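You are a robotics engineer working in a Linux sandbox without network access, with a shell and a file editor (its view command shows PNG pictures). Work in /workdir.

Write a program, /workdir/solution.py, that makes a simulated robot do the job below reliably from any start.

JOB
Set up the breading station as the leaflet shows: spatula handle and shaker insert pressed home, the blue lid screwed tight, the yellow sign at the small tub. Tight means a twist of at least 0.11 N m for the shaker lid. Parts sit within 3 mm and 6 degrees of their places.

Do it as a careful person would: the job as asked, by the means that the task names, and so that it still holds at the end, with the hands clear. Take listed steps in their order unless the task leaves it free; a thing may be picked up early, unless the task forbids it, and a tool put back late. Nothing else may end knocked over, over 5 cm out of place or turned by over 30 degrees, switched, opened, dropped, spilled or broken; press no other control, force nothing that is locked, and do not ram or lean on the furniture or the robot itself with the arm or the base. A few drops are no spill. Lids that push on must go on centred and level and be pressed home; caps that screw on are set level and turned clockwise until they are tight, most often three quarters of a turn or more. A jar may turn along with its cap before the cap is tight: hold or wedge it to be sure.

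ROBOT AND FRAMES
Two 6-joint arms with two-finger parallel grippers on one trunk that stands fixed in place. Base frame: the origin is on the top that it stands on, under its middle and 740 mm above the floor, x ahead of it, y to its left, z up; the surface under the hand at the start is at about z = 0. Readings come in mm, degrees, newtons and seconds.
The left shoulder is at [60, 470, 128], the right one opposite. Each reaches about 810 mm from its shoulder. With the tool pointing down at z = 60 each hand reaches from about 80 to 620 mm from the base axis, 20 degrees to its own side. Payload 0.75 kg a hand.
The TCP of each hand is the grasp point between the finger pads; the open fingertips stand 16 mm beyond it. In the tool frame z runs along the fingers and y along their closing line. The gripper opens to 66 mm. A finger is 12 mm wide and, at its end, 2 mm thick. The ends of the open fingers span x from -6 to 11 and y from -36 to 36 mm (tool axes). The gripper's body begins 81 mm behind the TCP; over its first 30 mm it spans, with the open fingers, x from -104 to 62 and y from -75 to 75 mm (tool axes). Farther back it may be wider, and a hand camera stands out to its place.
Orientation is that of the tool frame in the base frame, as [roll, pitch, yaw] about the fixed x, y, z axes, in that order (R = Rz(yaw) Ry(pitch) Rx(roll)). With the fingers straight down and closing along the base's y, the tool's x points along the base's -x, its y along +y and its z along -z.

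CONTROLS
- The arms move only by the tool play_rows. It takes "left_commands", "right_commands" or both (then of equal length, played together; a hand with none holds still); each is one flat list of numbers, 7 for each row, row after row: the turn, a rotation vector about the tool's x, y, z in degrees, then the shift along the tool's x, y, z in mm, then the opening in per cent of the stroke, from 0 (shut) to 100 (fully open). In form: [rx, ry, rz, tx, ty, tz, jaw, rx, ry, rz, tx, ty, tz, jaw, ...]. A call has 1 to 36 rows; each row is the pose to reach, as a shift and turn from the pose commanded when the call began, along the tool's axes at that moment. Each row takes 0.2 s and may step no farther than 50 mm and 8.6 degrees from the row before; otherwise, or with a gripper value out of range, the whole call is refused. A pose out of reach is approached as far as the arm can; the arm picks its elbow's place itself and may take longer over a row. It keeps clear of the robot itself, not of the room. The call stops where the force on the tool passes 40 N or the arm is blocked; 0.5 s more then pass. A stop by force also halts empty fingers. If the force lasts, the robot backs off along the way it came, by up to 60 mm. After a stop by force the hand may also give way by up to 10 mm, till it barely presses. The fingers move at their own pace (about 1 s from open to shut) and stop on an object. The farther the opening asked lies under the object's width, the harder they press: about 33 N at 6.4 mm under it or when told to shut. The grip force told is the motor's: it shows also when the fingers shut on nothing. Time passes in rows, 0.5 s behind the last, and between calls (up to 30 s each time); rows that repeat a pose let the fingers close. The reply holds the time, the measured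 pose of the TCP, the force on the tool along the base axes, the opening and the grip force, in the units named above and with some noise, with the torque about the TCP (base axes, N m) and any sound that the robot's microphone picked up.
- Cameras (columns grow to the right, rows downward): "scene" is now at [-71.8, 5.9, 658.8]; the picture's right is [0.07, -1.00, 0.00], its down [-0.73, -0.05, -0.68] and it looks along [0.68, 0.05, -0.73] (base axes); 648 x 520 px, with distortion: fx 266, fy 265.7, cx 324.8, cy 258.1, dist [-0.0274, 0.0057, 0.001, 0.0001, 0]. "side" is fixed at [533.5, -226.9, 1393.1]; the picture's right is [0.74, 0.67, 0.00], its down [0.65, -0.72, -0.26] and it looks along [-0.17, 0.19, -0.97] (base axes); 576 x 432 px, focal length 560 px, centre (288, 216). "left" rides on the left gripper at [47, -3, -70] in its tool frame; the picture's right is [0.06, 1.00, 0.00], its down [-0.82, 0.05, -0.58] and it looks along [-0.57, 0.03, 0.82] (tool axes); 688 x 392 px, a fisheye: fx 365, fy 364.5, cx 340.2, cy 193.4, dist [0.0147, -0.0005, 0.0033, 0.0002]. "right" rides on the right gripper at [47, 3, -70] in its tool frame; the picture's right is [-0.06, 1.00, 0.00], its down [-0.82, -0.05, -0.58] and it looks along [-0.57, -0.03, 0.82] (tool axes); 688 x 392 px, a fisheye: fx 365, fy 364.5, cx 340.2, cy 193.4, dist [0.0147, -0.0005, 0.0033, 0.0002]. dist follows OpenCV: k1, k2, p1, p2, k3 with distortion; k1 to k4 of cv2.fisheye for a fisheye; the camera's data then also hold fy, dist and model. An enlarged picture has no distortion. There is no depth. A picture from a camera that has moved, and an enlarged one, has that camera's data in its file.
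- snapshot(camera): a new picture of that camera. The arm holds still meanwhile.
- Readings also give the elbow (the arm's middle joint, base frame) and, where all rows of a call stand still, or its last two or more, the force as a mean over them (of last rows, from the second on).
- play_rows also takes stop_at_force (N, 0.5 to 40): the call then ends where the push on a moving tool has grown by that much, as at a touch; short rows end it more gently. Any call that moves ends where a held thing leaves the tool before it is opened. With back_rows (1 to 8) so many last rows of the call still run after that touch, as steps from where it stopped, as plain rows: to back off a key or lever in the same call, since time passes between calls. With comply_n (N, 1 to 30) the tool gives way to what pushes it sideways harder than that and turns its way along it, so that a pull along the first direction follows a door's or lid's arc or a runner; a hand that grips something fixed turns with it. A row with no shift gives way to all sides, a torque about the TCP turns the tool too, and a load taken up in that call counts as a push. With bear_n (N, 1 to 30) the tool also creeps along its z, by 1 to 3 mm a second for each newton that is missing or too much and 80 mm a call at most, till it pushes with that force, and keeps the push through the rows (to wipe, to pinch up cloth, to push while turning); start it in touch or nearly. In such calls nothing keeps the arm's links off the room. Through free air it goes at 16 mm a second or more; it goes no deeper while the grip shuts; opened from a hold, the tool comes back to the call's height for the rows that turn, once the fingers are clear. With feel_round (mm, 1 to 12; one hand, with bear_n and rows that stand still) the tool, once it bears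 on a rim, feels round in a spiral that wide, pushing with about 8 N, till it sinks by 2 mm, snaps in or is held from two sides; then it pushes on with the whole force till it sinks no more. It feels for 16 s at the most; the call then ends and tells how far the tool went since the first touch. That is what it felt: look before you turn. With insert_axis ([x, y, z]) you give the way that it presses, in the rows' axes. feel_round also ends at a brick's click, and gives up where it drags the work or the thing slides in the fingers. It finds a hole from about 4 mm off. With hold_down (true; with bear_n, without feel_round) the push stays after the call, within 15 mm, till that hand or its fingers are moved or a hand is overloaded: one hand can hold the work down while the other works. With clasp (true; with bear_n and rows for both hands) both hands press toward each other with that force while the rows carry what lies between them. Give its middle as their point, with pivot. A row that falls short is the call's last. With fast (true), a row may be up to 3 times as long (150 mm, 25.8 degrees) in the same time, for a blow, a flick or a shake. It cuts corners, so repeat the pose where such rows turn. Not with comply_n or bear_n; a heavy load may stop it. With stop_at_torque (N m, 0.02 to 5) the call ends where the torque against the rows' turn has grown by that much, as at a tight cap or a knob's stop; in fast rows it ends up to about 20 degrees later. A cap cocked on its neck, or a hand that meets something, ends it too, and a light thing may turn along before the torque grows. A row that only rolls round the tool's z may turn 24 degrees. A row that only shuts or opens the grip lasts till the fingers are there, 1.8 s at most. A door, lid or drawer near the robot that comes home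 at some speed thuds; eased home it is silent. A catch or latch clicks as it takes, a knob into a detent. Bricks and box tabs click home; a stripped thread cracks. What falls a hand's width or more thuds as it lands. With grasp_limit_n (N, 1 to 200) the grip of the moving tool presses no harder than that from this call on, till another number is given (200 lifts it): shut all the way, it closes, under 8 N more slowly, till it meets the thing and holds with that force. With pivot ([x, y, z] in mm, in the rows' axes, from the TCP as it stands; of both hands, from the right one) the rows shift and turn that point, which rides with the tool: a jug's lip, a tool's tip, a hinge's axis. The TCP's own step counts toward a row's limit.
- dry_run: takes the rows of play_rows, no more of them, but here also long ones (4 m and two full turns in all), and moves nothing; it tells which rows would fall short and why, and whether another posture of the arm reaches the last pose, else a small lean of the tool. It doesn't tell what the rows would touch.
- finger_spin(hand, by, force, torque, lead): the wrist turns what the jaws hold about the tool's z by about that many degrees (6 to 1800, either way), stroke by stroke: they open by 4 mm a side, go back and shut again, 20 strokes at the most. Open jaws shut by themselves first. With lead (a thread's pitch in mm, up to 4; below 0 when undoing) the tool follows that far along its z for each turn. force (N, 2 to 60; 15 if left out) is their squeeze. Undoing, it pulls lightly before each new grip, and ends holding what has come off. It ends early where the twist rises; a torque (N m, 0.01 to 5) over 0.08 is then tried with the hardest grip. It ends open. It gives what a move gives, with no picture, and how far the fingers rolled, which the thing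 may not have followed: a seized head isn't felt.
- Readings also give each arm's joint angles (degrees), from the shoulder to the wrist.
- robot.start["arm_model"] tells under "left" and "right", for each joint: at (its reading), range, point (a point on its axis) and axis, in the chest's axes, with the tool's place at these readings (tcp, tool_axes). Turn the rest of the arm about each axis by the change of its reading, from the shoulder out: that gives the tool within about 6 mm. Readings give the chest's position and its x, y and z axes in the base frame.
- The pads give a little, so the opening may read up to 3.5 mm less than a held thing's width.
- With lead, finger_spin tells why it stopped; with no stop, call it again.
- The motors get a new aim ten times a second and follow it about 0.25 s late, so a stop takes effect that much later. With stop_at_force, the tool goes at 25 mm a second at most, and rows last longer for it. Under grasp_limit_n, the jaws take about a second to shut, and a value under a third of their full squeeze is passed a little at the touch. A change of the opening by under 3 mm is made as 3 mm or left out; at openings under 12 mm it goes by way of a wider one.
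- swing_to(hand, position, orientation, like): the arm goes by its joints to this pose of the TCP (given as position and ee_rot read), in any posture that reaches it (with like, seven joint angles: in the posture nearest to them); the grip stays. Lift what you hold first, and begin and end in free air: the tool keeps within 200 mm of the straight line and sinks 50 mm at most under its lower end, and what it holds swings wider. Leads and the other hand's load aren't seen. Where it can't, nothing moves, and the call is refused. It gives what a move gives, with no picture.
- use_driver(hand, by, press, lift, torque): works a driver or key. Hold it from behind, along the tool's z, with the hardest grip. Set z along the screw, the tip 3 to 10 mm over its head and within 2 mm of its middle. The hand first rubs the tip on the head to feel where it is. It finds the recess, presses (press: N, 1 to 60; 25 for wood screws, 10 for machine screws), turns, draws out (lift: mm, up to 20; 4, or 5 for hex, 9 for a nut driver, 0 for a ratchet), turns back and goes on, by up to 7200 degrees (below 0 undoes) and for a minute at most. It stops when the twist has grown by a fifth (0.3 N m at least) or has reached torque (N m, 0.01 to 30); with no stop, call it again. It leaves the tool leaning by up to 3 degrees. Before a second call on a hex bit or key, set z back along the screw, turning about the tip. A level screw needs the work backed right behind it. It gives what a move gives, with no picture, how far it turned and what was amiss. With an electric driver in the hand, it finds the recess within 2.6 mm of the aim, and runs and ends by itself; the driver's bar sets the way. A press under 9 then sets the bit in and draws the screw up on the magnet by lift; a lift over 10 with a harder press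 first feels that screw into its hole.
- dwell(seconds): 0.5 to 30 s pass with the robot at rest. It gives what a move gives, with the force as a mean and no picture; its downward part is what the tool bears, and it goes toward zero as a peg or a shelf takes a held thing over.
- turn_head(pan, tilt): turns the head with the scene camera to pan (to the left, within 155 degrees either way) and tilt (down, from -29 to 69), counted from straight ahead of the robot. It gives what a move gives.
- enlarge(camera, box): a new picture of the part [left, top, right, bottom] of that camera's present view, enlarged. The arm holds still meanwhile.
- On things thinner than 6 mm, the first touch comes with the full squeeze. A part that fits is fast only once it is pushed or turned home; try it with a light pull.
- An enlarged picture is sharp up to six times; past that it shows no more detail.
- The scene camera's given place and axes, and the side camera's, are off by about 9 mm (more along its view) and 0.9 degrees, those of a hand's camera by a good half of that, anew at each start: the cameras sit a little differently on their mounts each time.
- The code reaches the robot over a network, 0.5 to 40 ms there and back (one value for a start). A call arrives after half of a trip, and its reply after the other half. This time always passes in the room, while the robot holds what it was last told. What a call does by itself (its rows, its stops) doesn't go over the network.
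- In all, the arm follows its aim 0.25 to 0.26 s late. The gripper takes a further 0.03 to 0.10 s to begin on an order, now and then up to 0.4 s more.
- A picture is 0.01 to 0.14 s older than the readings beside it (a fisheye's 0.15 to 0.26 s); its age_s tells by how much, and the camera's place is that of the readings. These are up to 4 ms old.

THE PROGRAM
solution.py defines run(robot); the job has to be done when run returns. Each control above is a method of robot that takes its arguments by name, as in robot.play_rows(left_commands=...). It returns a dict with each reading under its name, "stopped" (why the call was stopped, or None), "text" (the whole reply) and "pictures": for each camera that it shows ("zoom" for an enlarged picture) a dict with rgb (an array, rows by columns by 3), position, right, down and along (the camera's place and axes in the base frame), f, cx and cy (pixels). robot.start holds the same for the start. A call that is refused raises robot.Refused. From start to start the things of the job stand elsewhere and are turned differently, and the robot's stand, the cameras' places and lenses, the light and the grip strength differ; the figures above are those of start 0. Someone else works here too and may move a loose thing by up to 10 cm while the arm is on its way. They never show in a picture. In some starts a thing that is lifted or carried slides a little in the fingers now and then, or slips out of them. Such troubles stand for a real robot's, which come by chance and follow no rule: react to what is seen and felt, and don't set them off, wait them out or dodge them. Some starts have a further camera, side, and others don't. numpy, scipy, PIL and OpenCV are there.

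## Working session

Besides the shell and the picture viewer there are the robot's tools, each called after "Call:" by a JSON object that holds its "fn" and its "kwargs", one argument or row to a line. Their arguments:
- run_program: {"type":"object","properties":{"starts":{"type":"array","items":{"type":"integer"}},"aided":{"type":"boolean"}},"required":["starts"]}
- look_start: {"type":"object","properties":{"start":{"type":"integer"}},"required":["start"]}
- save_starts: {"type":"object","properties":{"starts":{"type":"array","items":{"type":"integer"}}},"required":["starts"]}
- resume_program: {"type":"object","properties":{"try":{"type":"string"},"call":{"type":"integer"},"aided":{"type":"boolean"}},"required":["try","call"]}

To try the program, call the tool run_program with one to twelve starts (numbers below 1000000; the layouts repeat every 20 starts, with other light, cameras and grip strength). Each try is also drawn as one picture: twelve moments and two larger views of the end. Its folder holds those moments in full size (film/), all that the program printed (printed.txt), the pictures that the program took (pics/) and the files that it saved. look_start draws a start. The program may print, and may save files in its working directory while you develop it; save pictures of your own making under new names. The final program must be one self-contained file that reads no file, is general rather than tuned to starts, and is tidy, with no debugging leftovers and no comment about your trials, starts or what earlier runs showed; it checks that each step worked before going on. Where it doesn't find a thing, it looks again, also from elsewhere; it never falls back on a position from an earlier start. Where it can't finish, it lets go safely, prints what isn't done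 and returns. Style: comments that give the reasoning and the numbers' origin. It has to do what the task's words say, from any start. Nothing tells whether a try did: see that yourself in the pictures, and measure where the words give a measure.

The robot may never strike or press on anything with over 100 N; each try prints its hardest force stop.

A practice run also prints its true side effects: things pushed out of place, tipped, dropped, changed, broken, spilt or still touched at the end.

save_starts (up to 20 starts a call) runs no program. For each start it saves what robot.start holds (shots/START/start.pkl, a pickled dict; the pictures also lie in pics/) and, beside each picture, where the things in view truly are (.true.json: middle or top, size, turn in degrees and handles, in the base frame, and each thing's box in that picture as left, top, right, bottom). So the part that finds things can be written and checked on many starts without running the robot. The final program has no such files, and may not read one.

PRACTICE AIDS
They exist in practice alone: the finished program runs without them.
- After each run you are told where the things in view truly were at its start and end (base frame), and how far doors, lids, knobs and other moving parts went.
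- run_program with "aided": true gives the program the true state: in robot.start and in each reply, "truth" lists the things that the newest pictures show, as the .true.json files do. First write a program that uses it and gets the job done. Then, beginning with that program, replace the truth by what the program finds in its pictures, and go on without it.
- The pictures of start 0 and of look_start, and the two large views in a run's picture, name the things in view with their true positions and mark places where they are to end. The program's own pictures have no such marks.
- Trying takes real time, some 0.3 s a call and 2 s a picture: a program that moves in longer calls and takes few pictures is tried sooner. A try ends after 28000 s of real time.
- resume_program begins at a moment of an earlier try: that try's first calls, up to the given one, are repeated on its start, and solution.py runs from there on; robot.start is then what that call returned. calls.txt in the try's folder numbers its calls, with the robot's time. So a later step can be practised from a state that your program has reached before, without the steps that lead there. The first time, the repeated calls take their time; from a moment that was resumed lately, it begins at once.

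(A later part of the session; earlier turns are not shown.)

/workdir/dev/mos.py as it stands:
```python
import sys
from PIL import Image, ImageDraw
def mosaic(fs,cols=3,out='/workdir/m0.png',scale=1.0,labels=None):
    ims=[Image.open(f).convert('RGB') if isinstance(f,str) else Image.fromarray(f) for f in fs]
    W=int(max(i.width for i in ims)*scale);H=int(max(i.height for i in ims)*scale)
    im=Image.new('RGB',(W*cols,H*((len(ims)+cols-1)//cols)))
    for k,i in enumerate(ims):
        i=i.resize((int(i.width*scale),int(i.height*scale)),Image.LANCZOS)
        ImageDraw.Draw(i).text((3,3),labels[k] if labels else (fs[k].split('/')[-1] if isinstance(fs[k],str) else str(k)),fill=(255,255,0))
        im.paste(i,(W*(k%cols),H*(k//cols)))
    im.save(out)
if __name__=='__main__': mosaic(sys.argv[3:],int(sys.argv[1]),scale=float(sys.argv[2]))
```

View /workdir/m0.png

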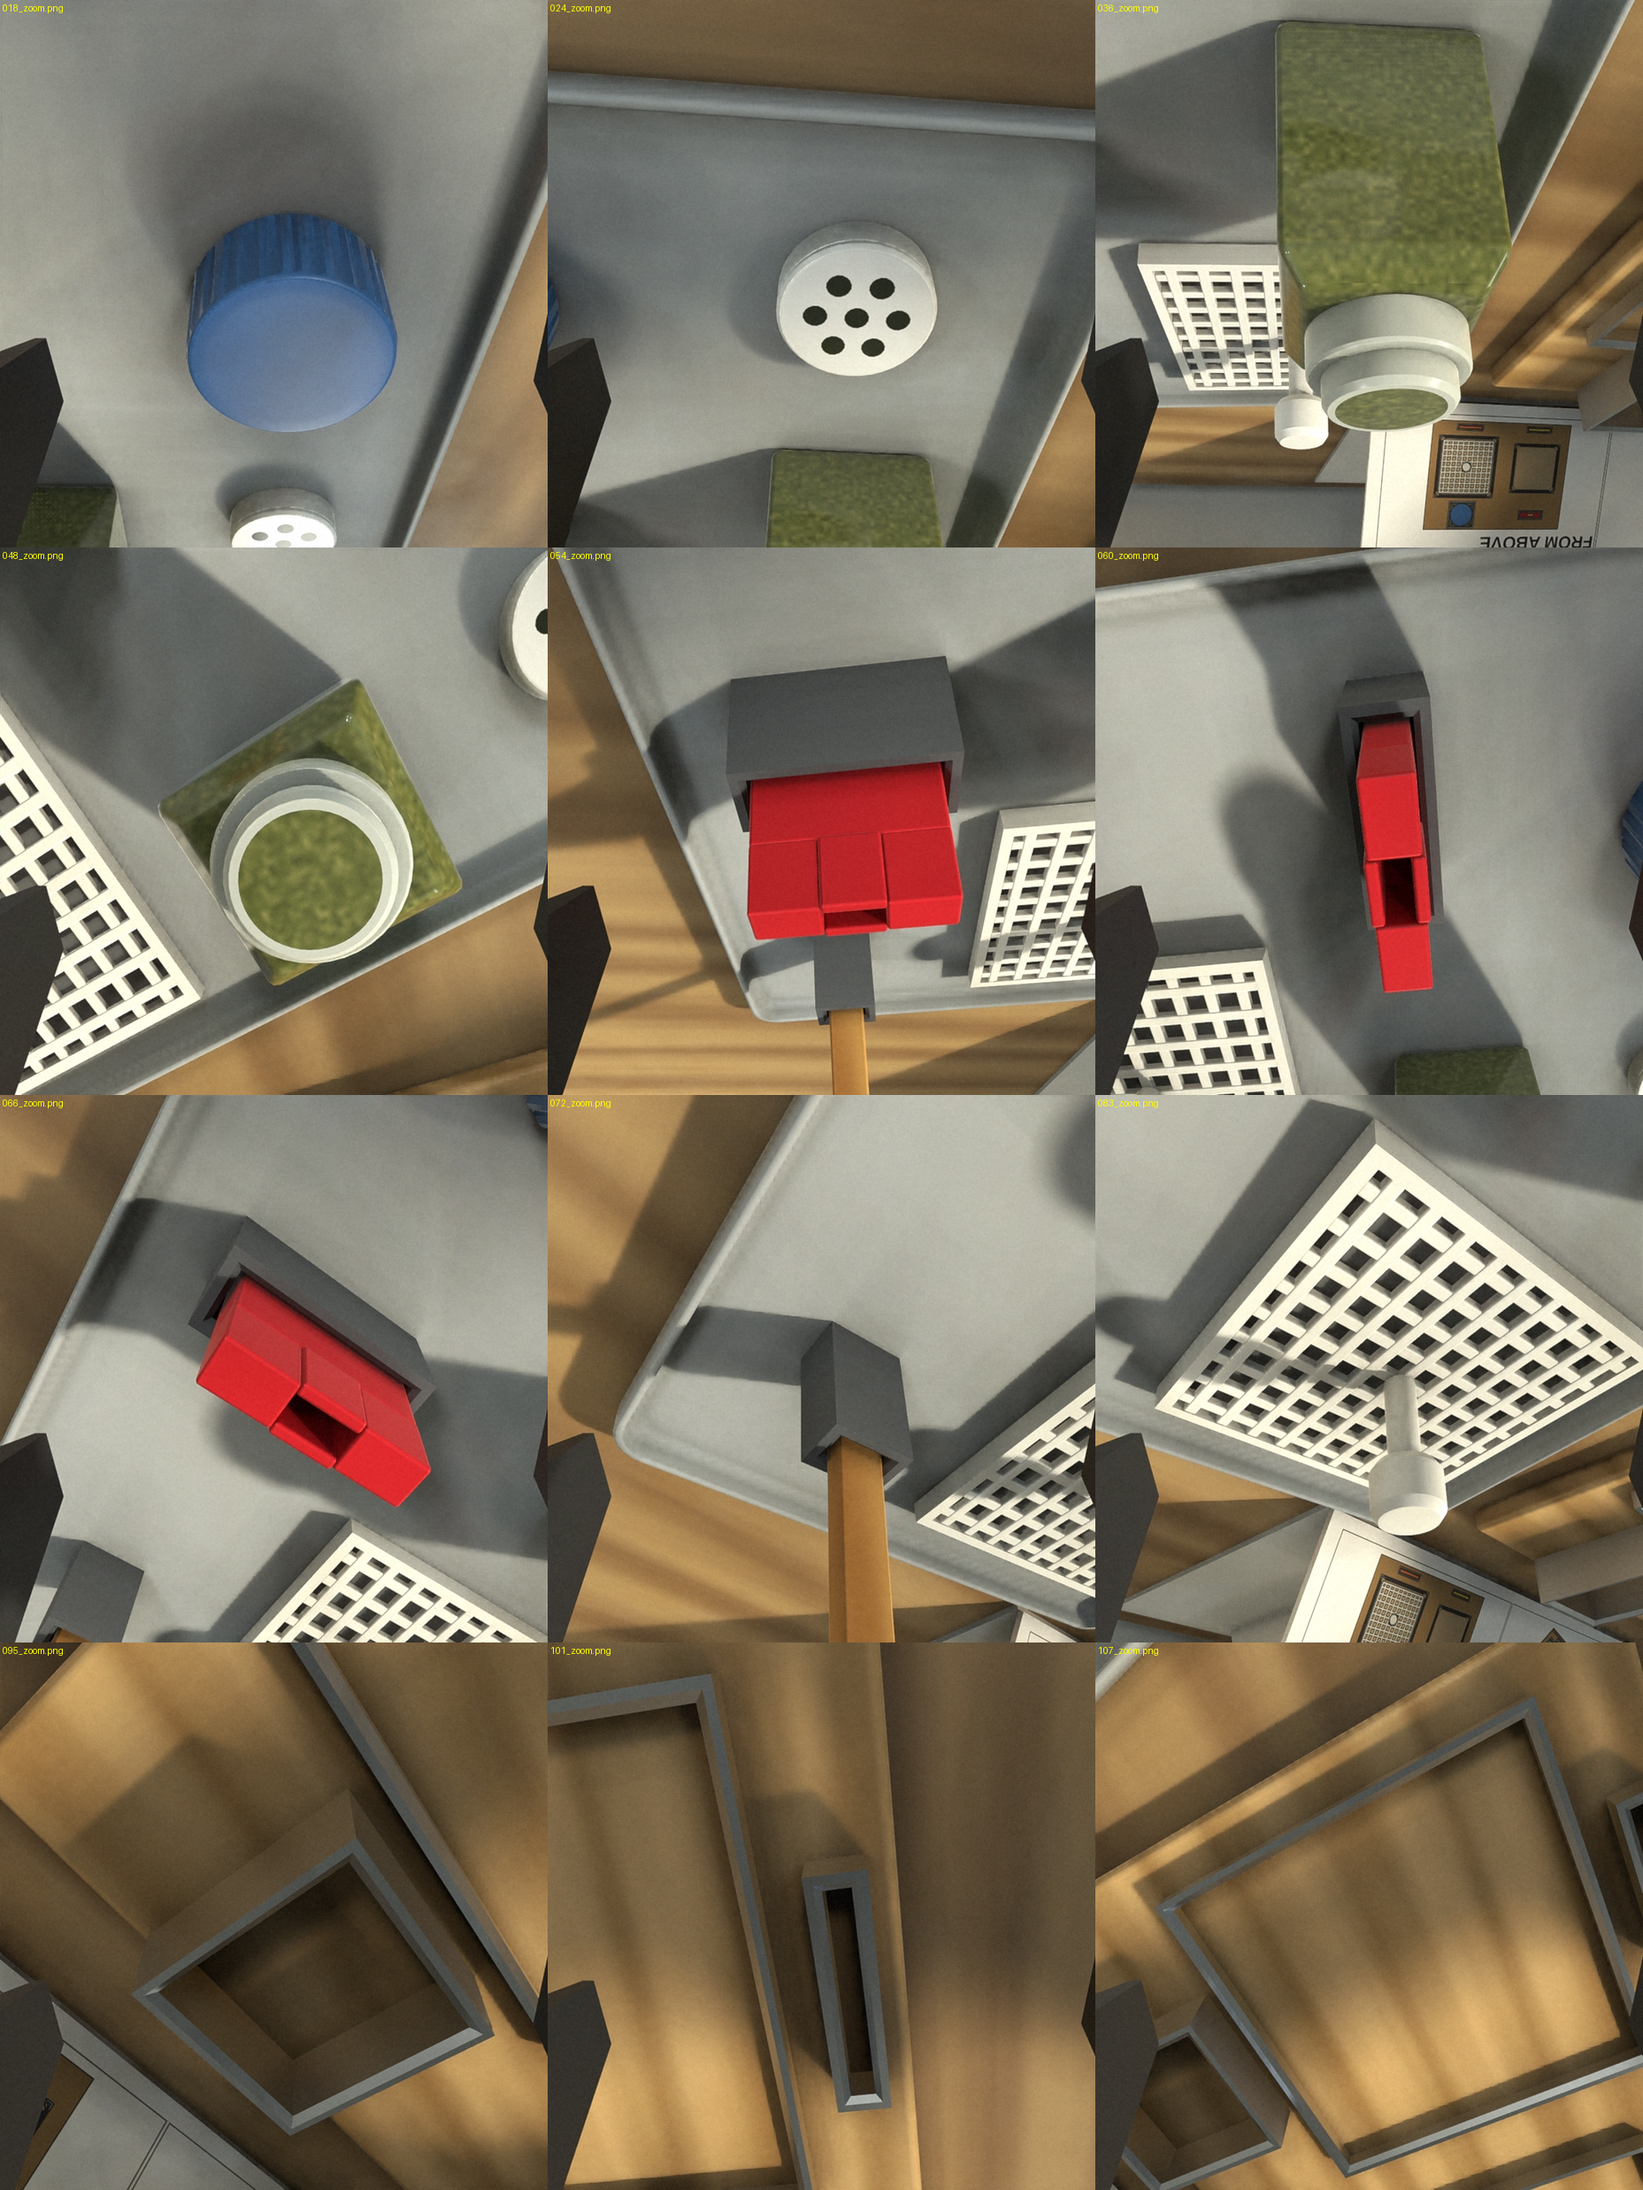

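View /workdir/m1.png

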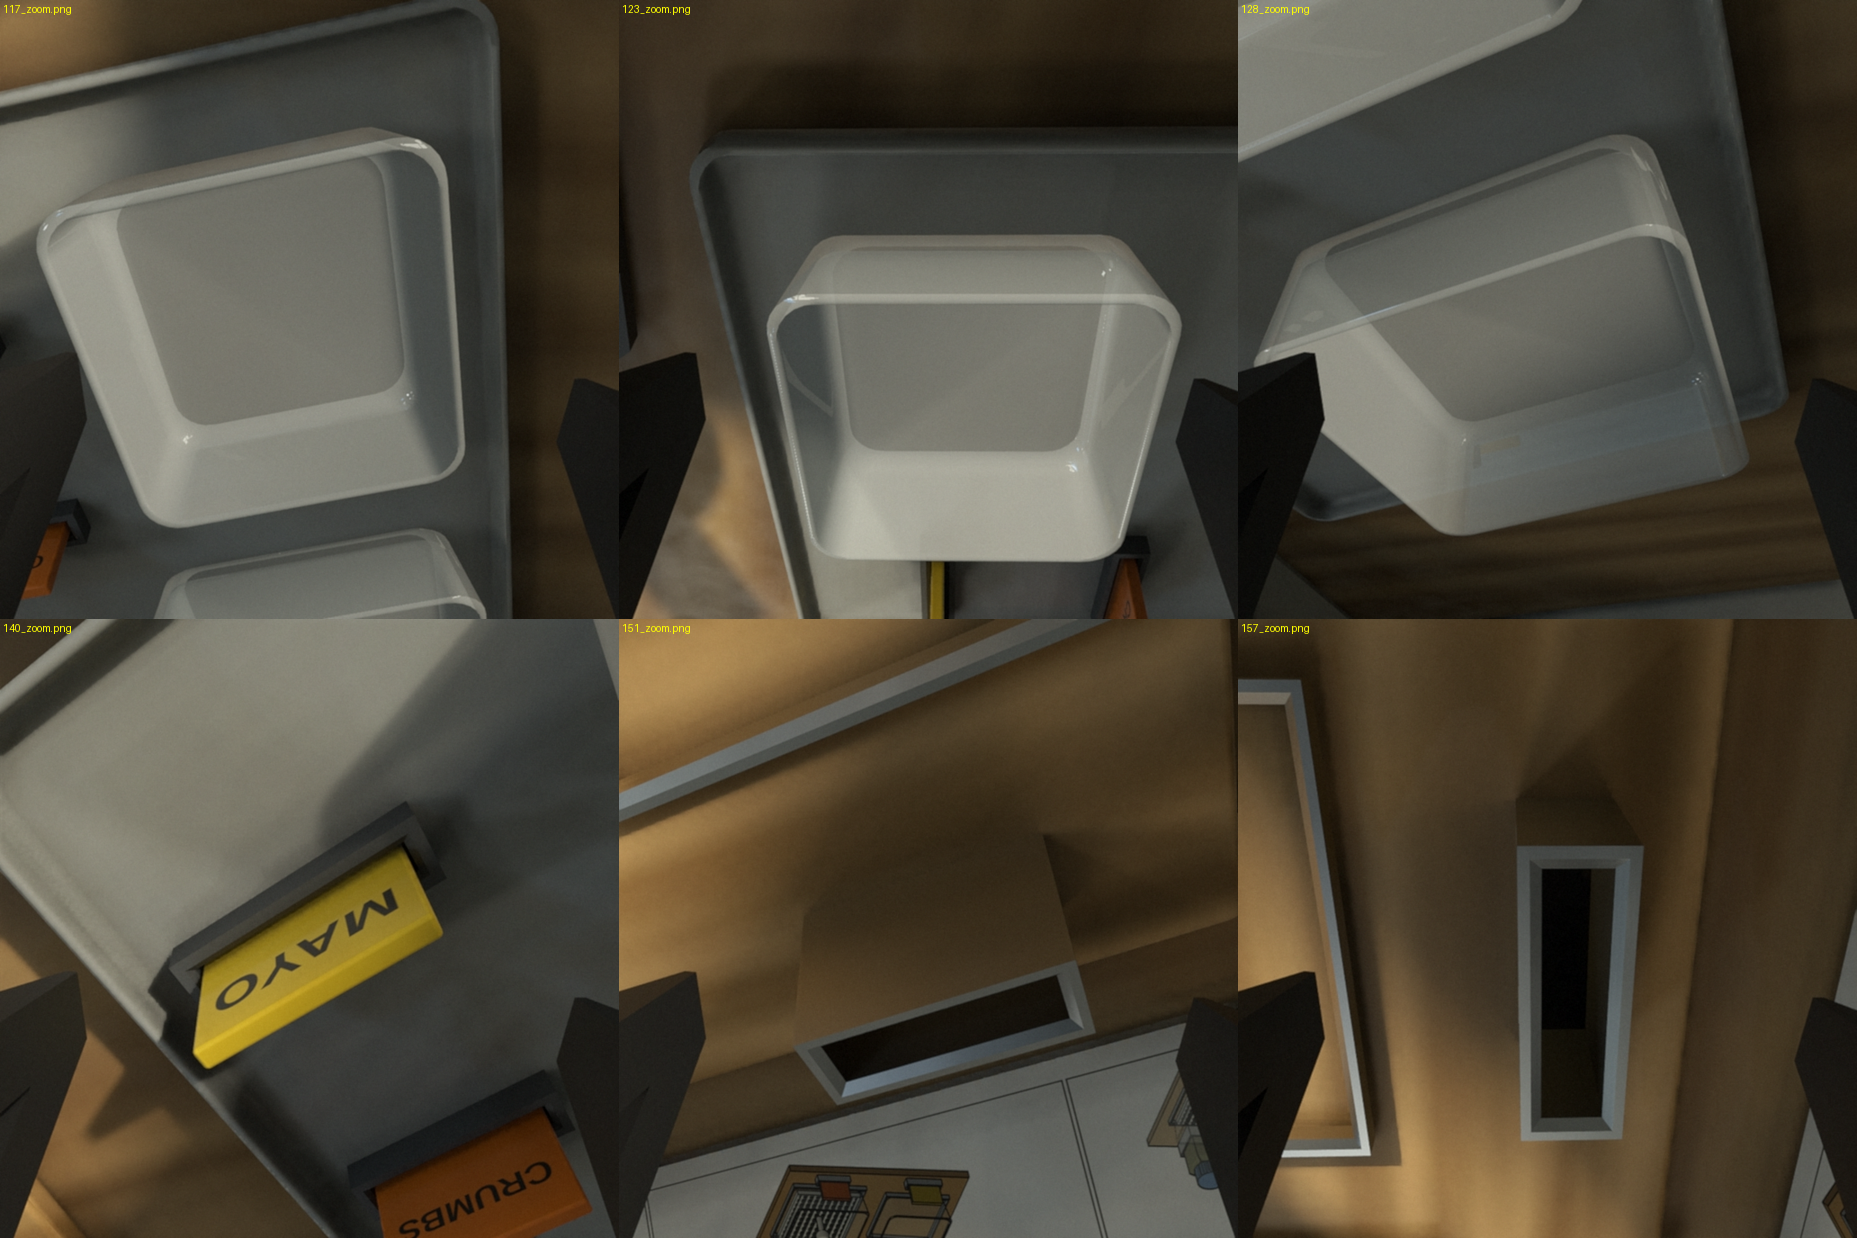

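```bash
cd /workdir; python3 - <<'E'
import glob,sys
sys.path.insert(0,'/workdir/dev')
from mos import *
fs=sorted(glob.glob('/workdir/runs/006_start2/pics/*_zoom.png'))[-5:]
fr=sorted(glob.glob('/workdir/runs/006_start2/pics/*_right.png'))[-5:]
fl=sorted(glob.glob('/workdir/runs/006_start2/pics/*_left.png'))[-5:]
mosaic(fs[:3]+fr[:3],3,'/workdir/m0.png',0.9)
E
```

```text
(no output)
```

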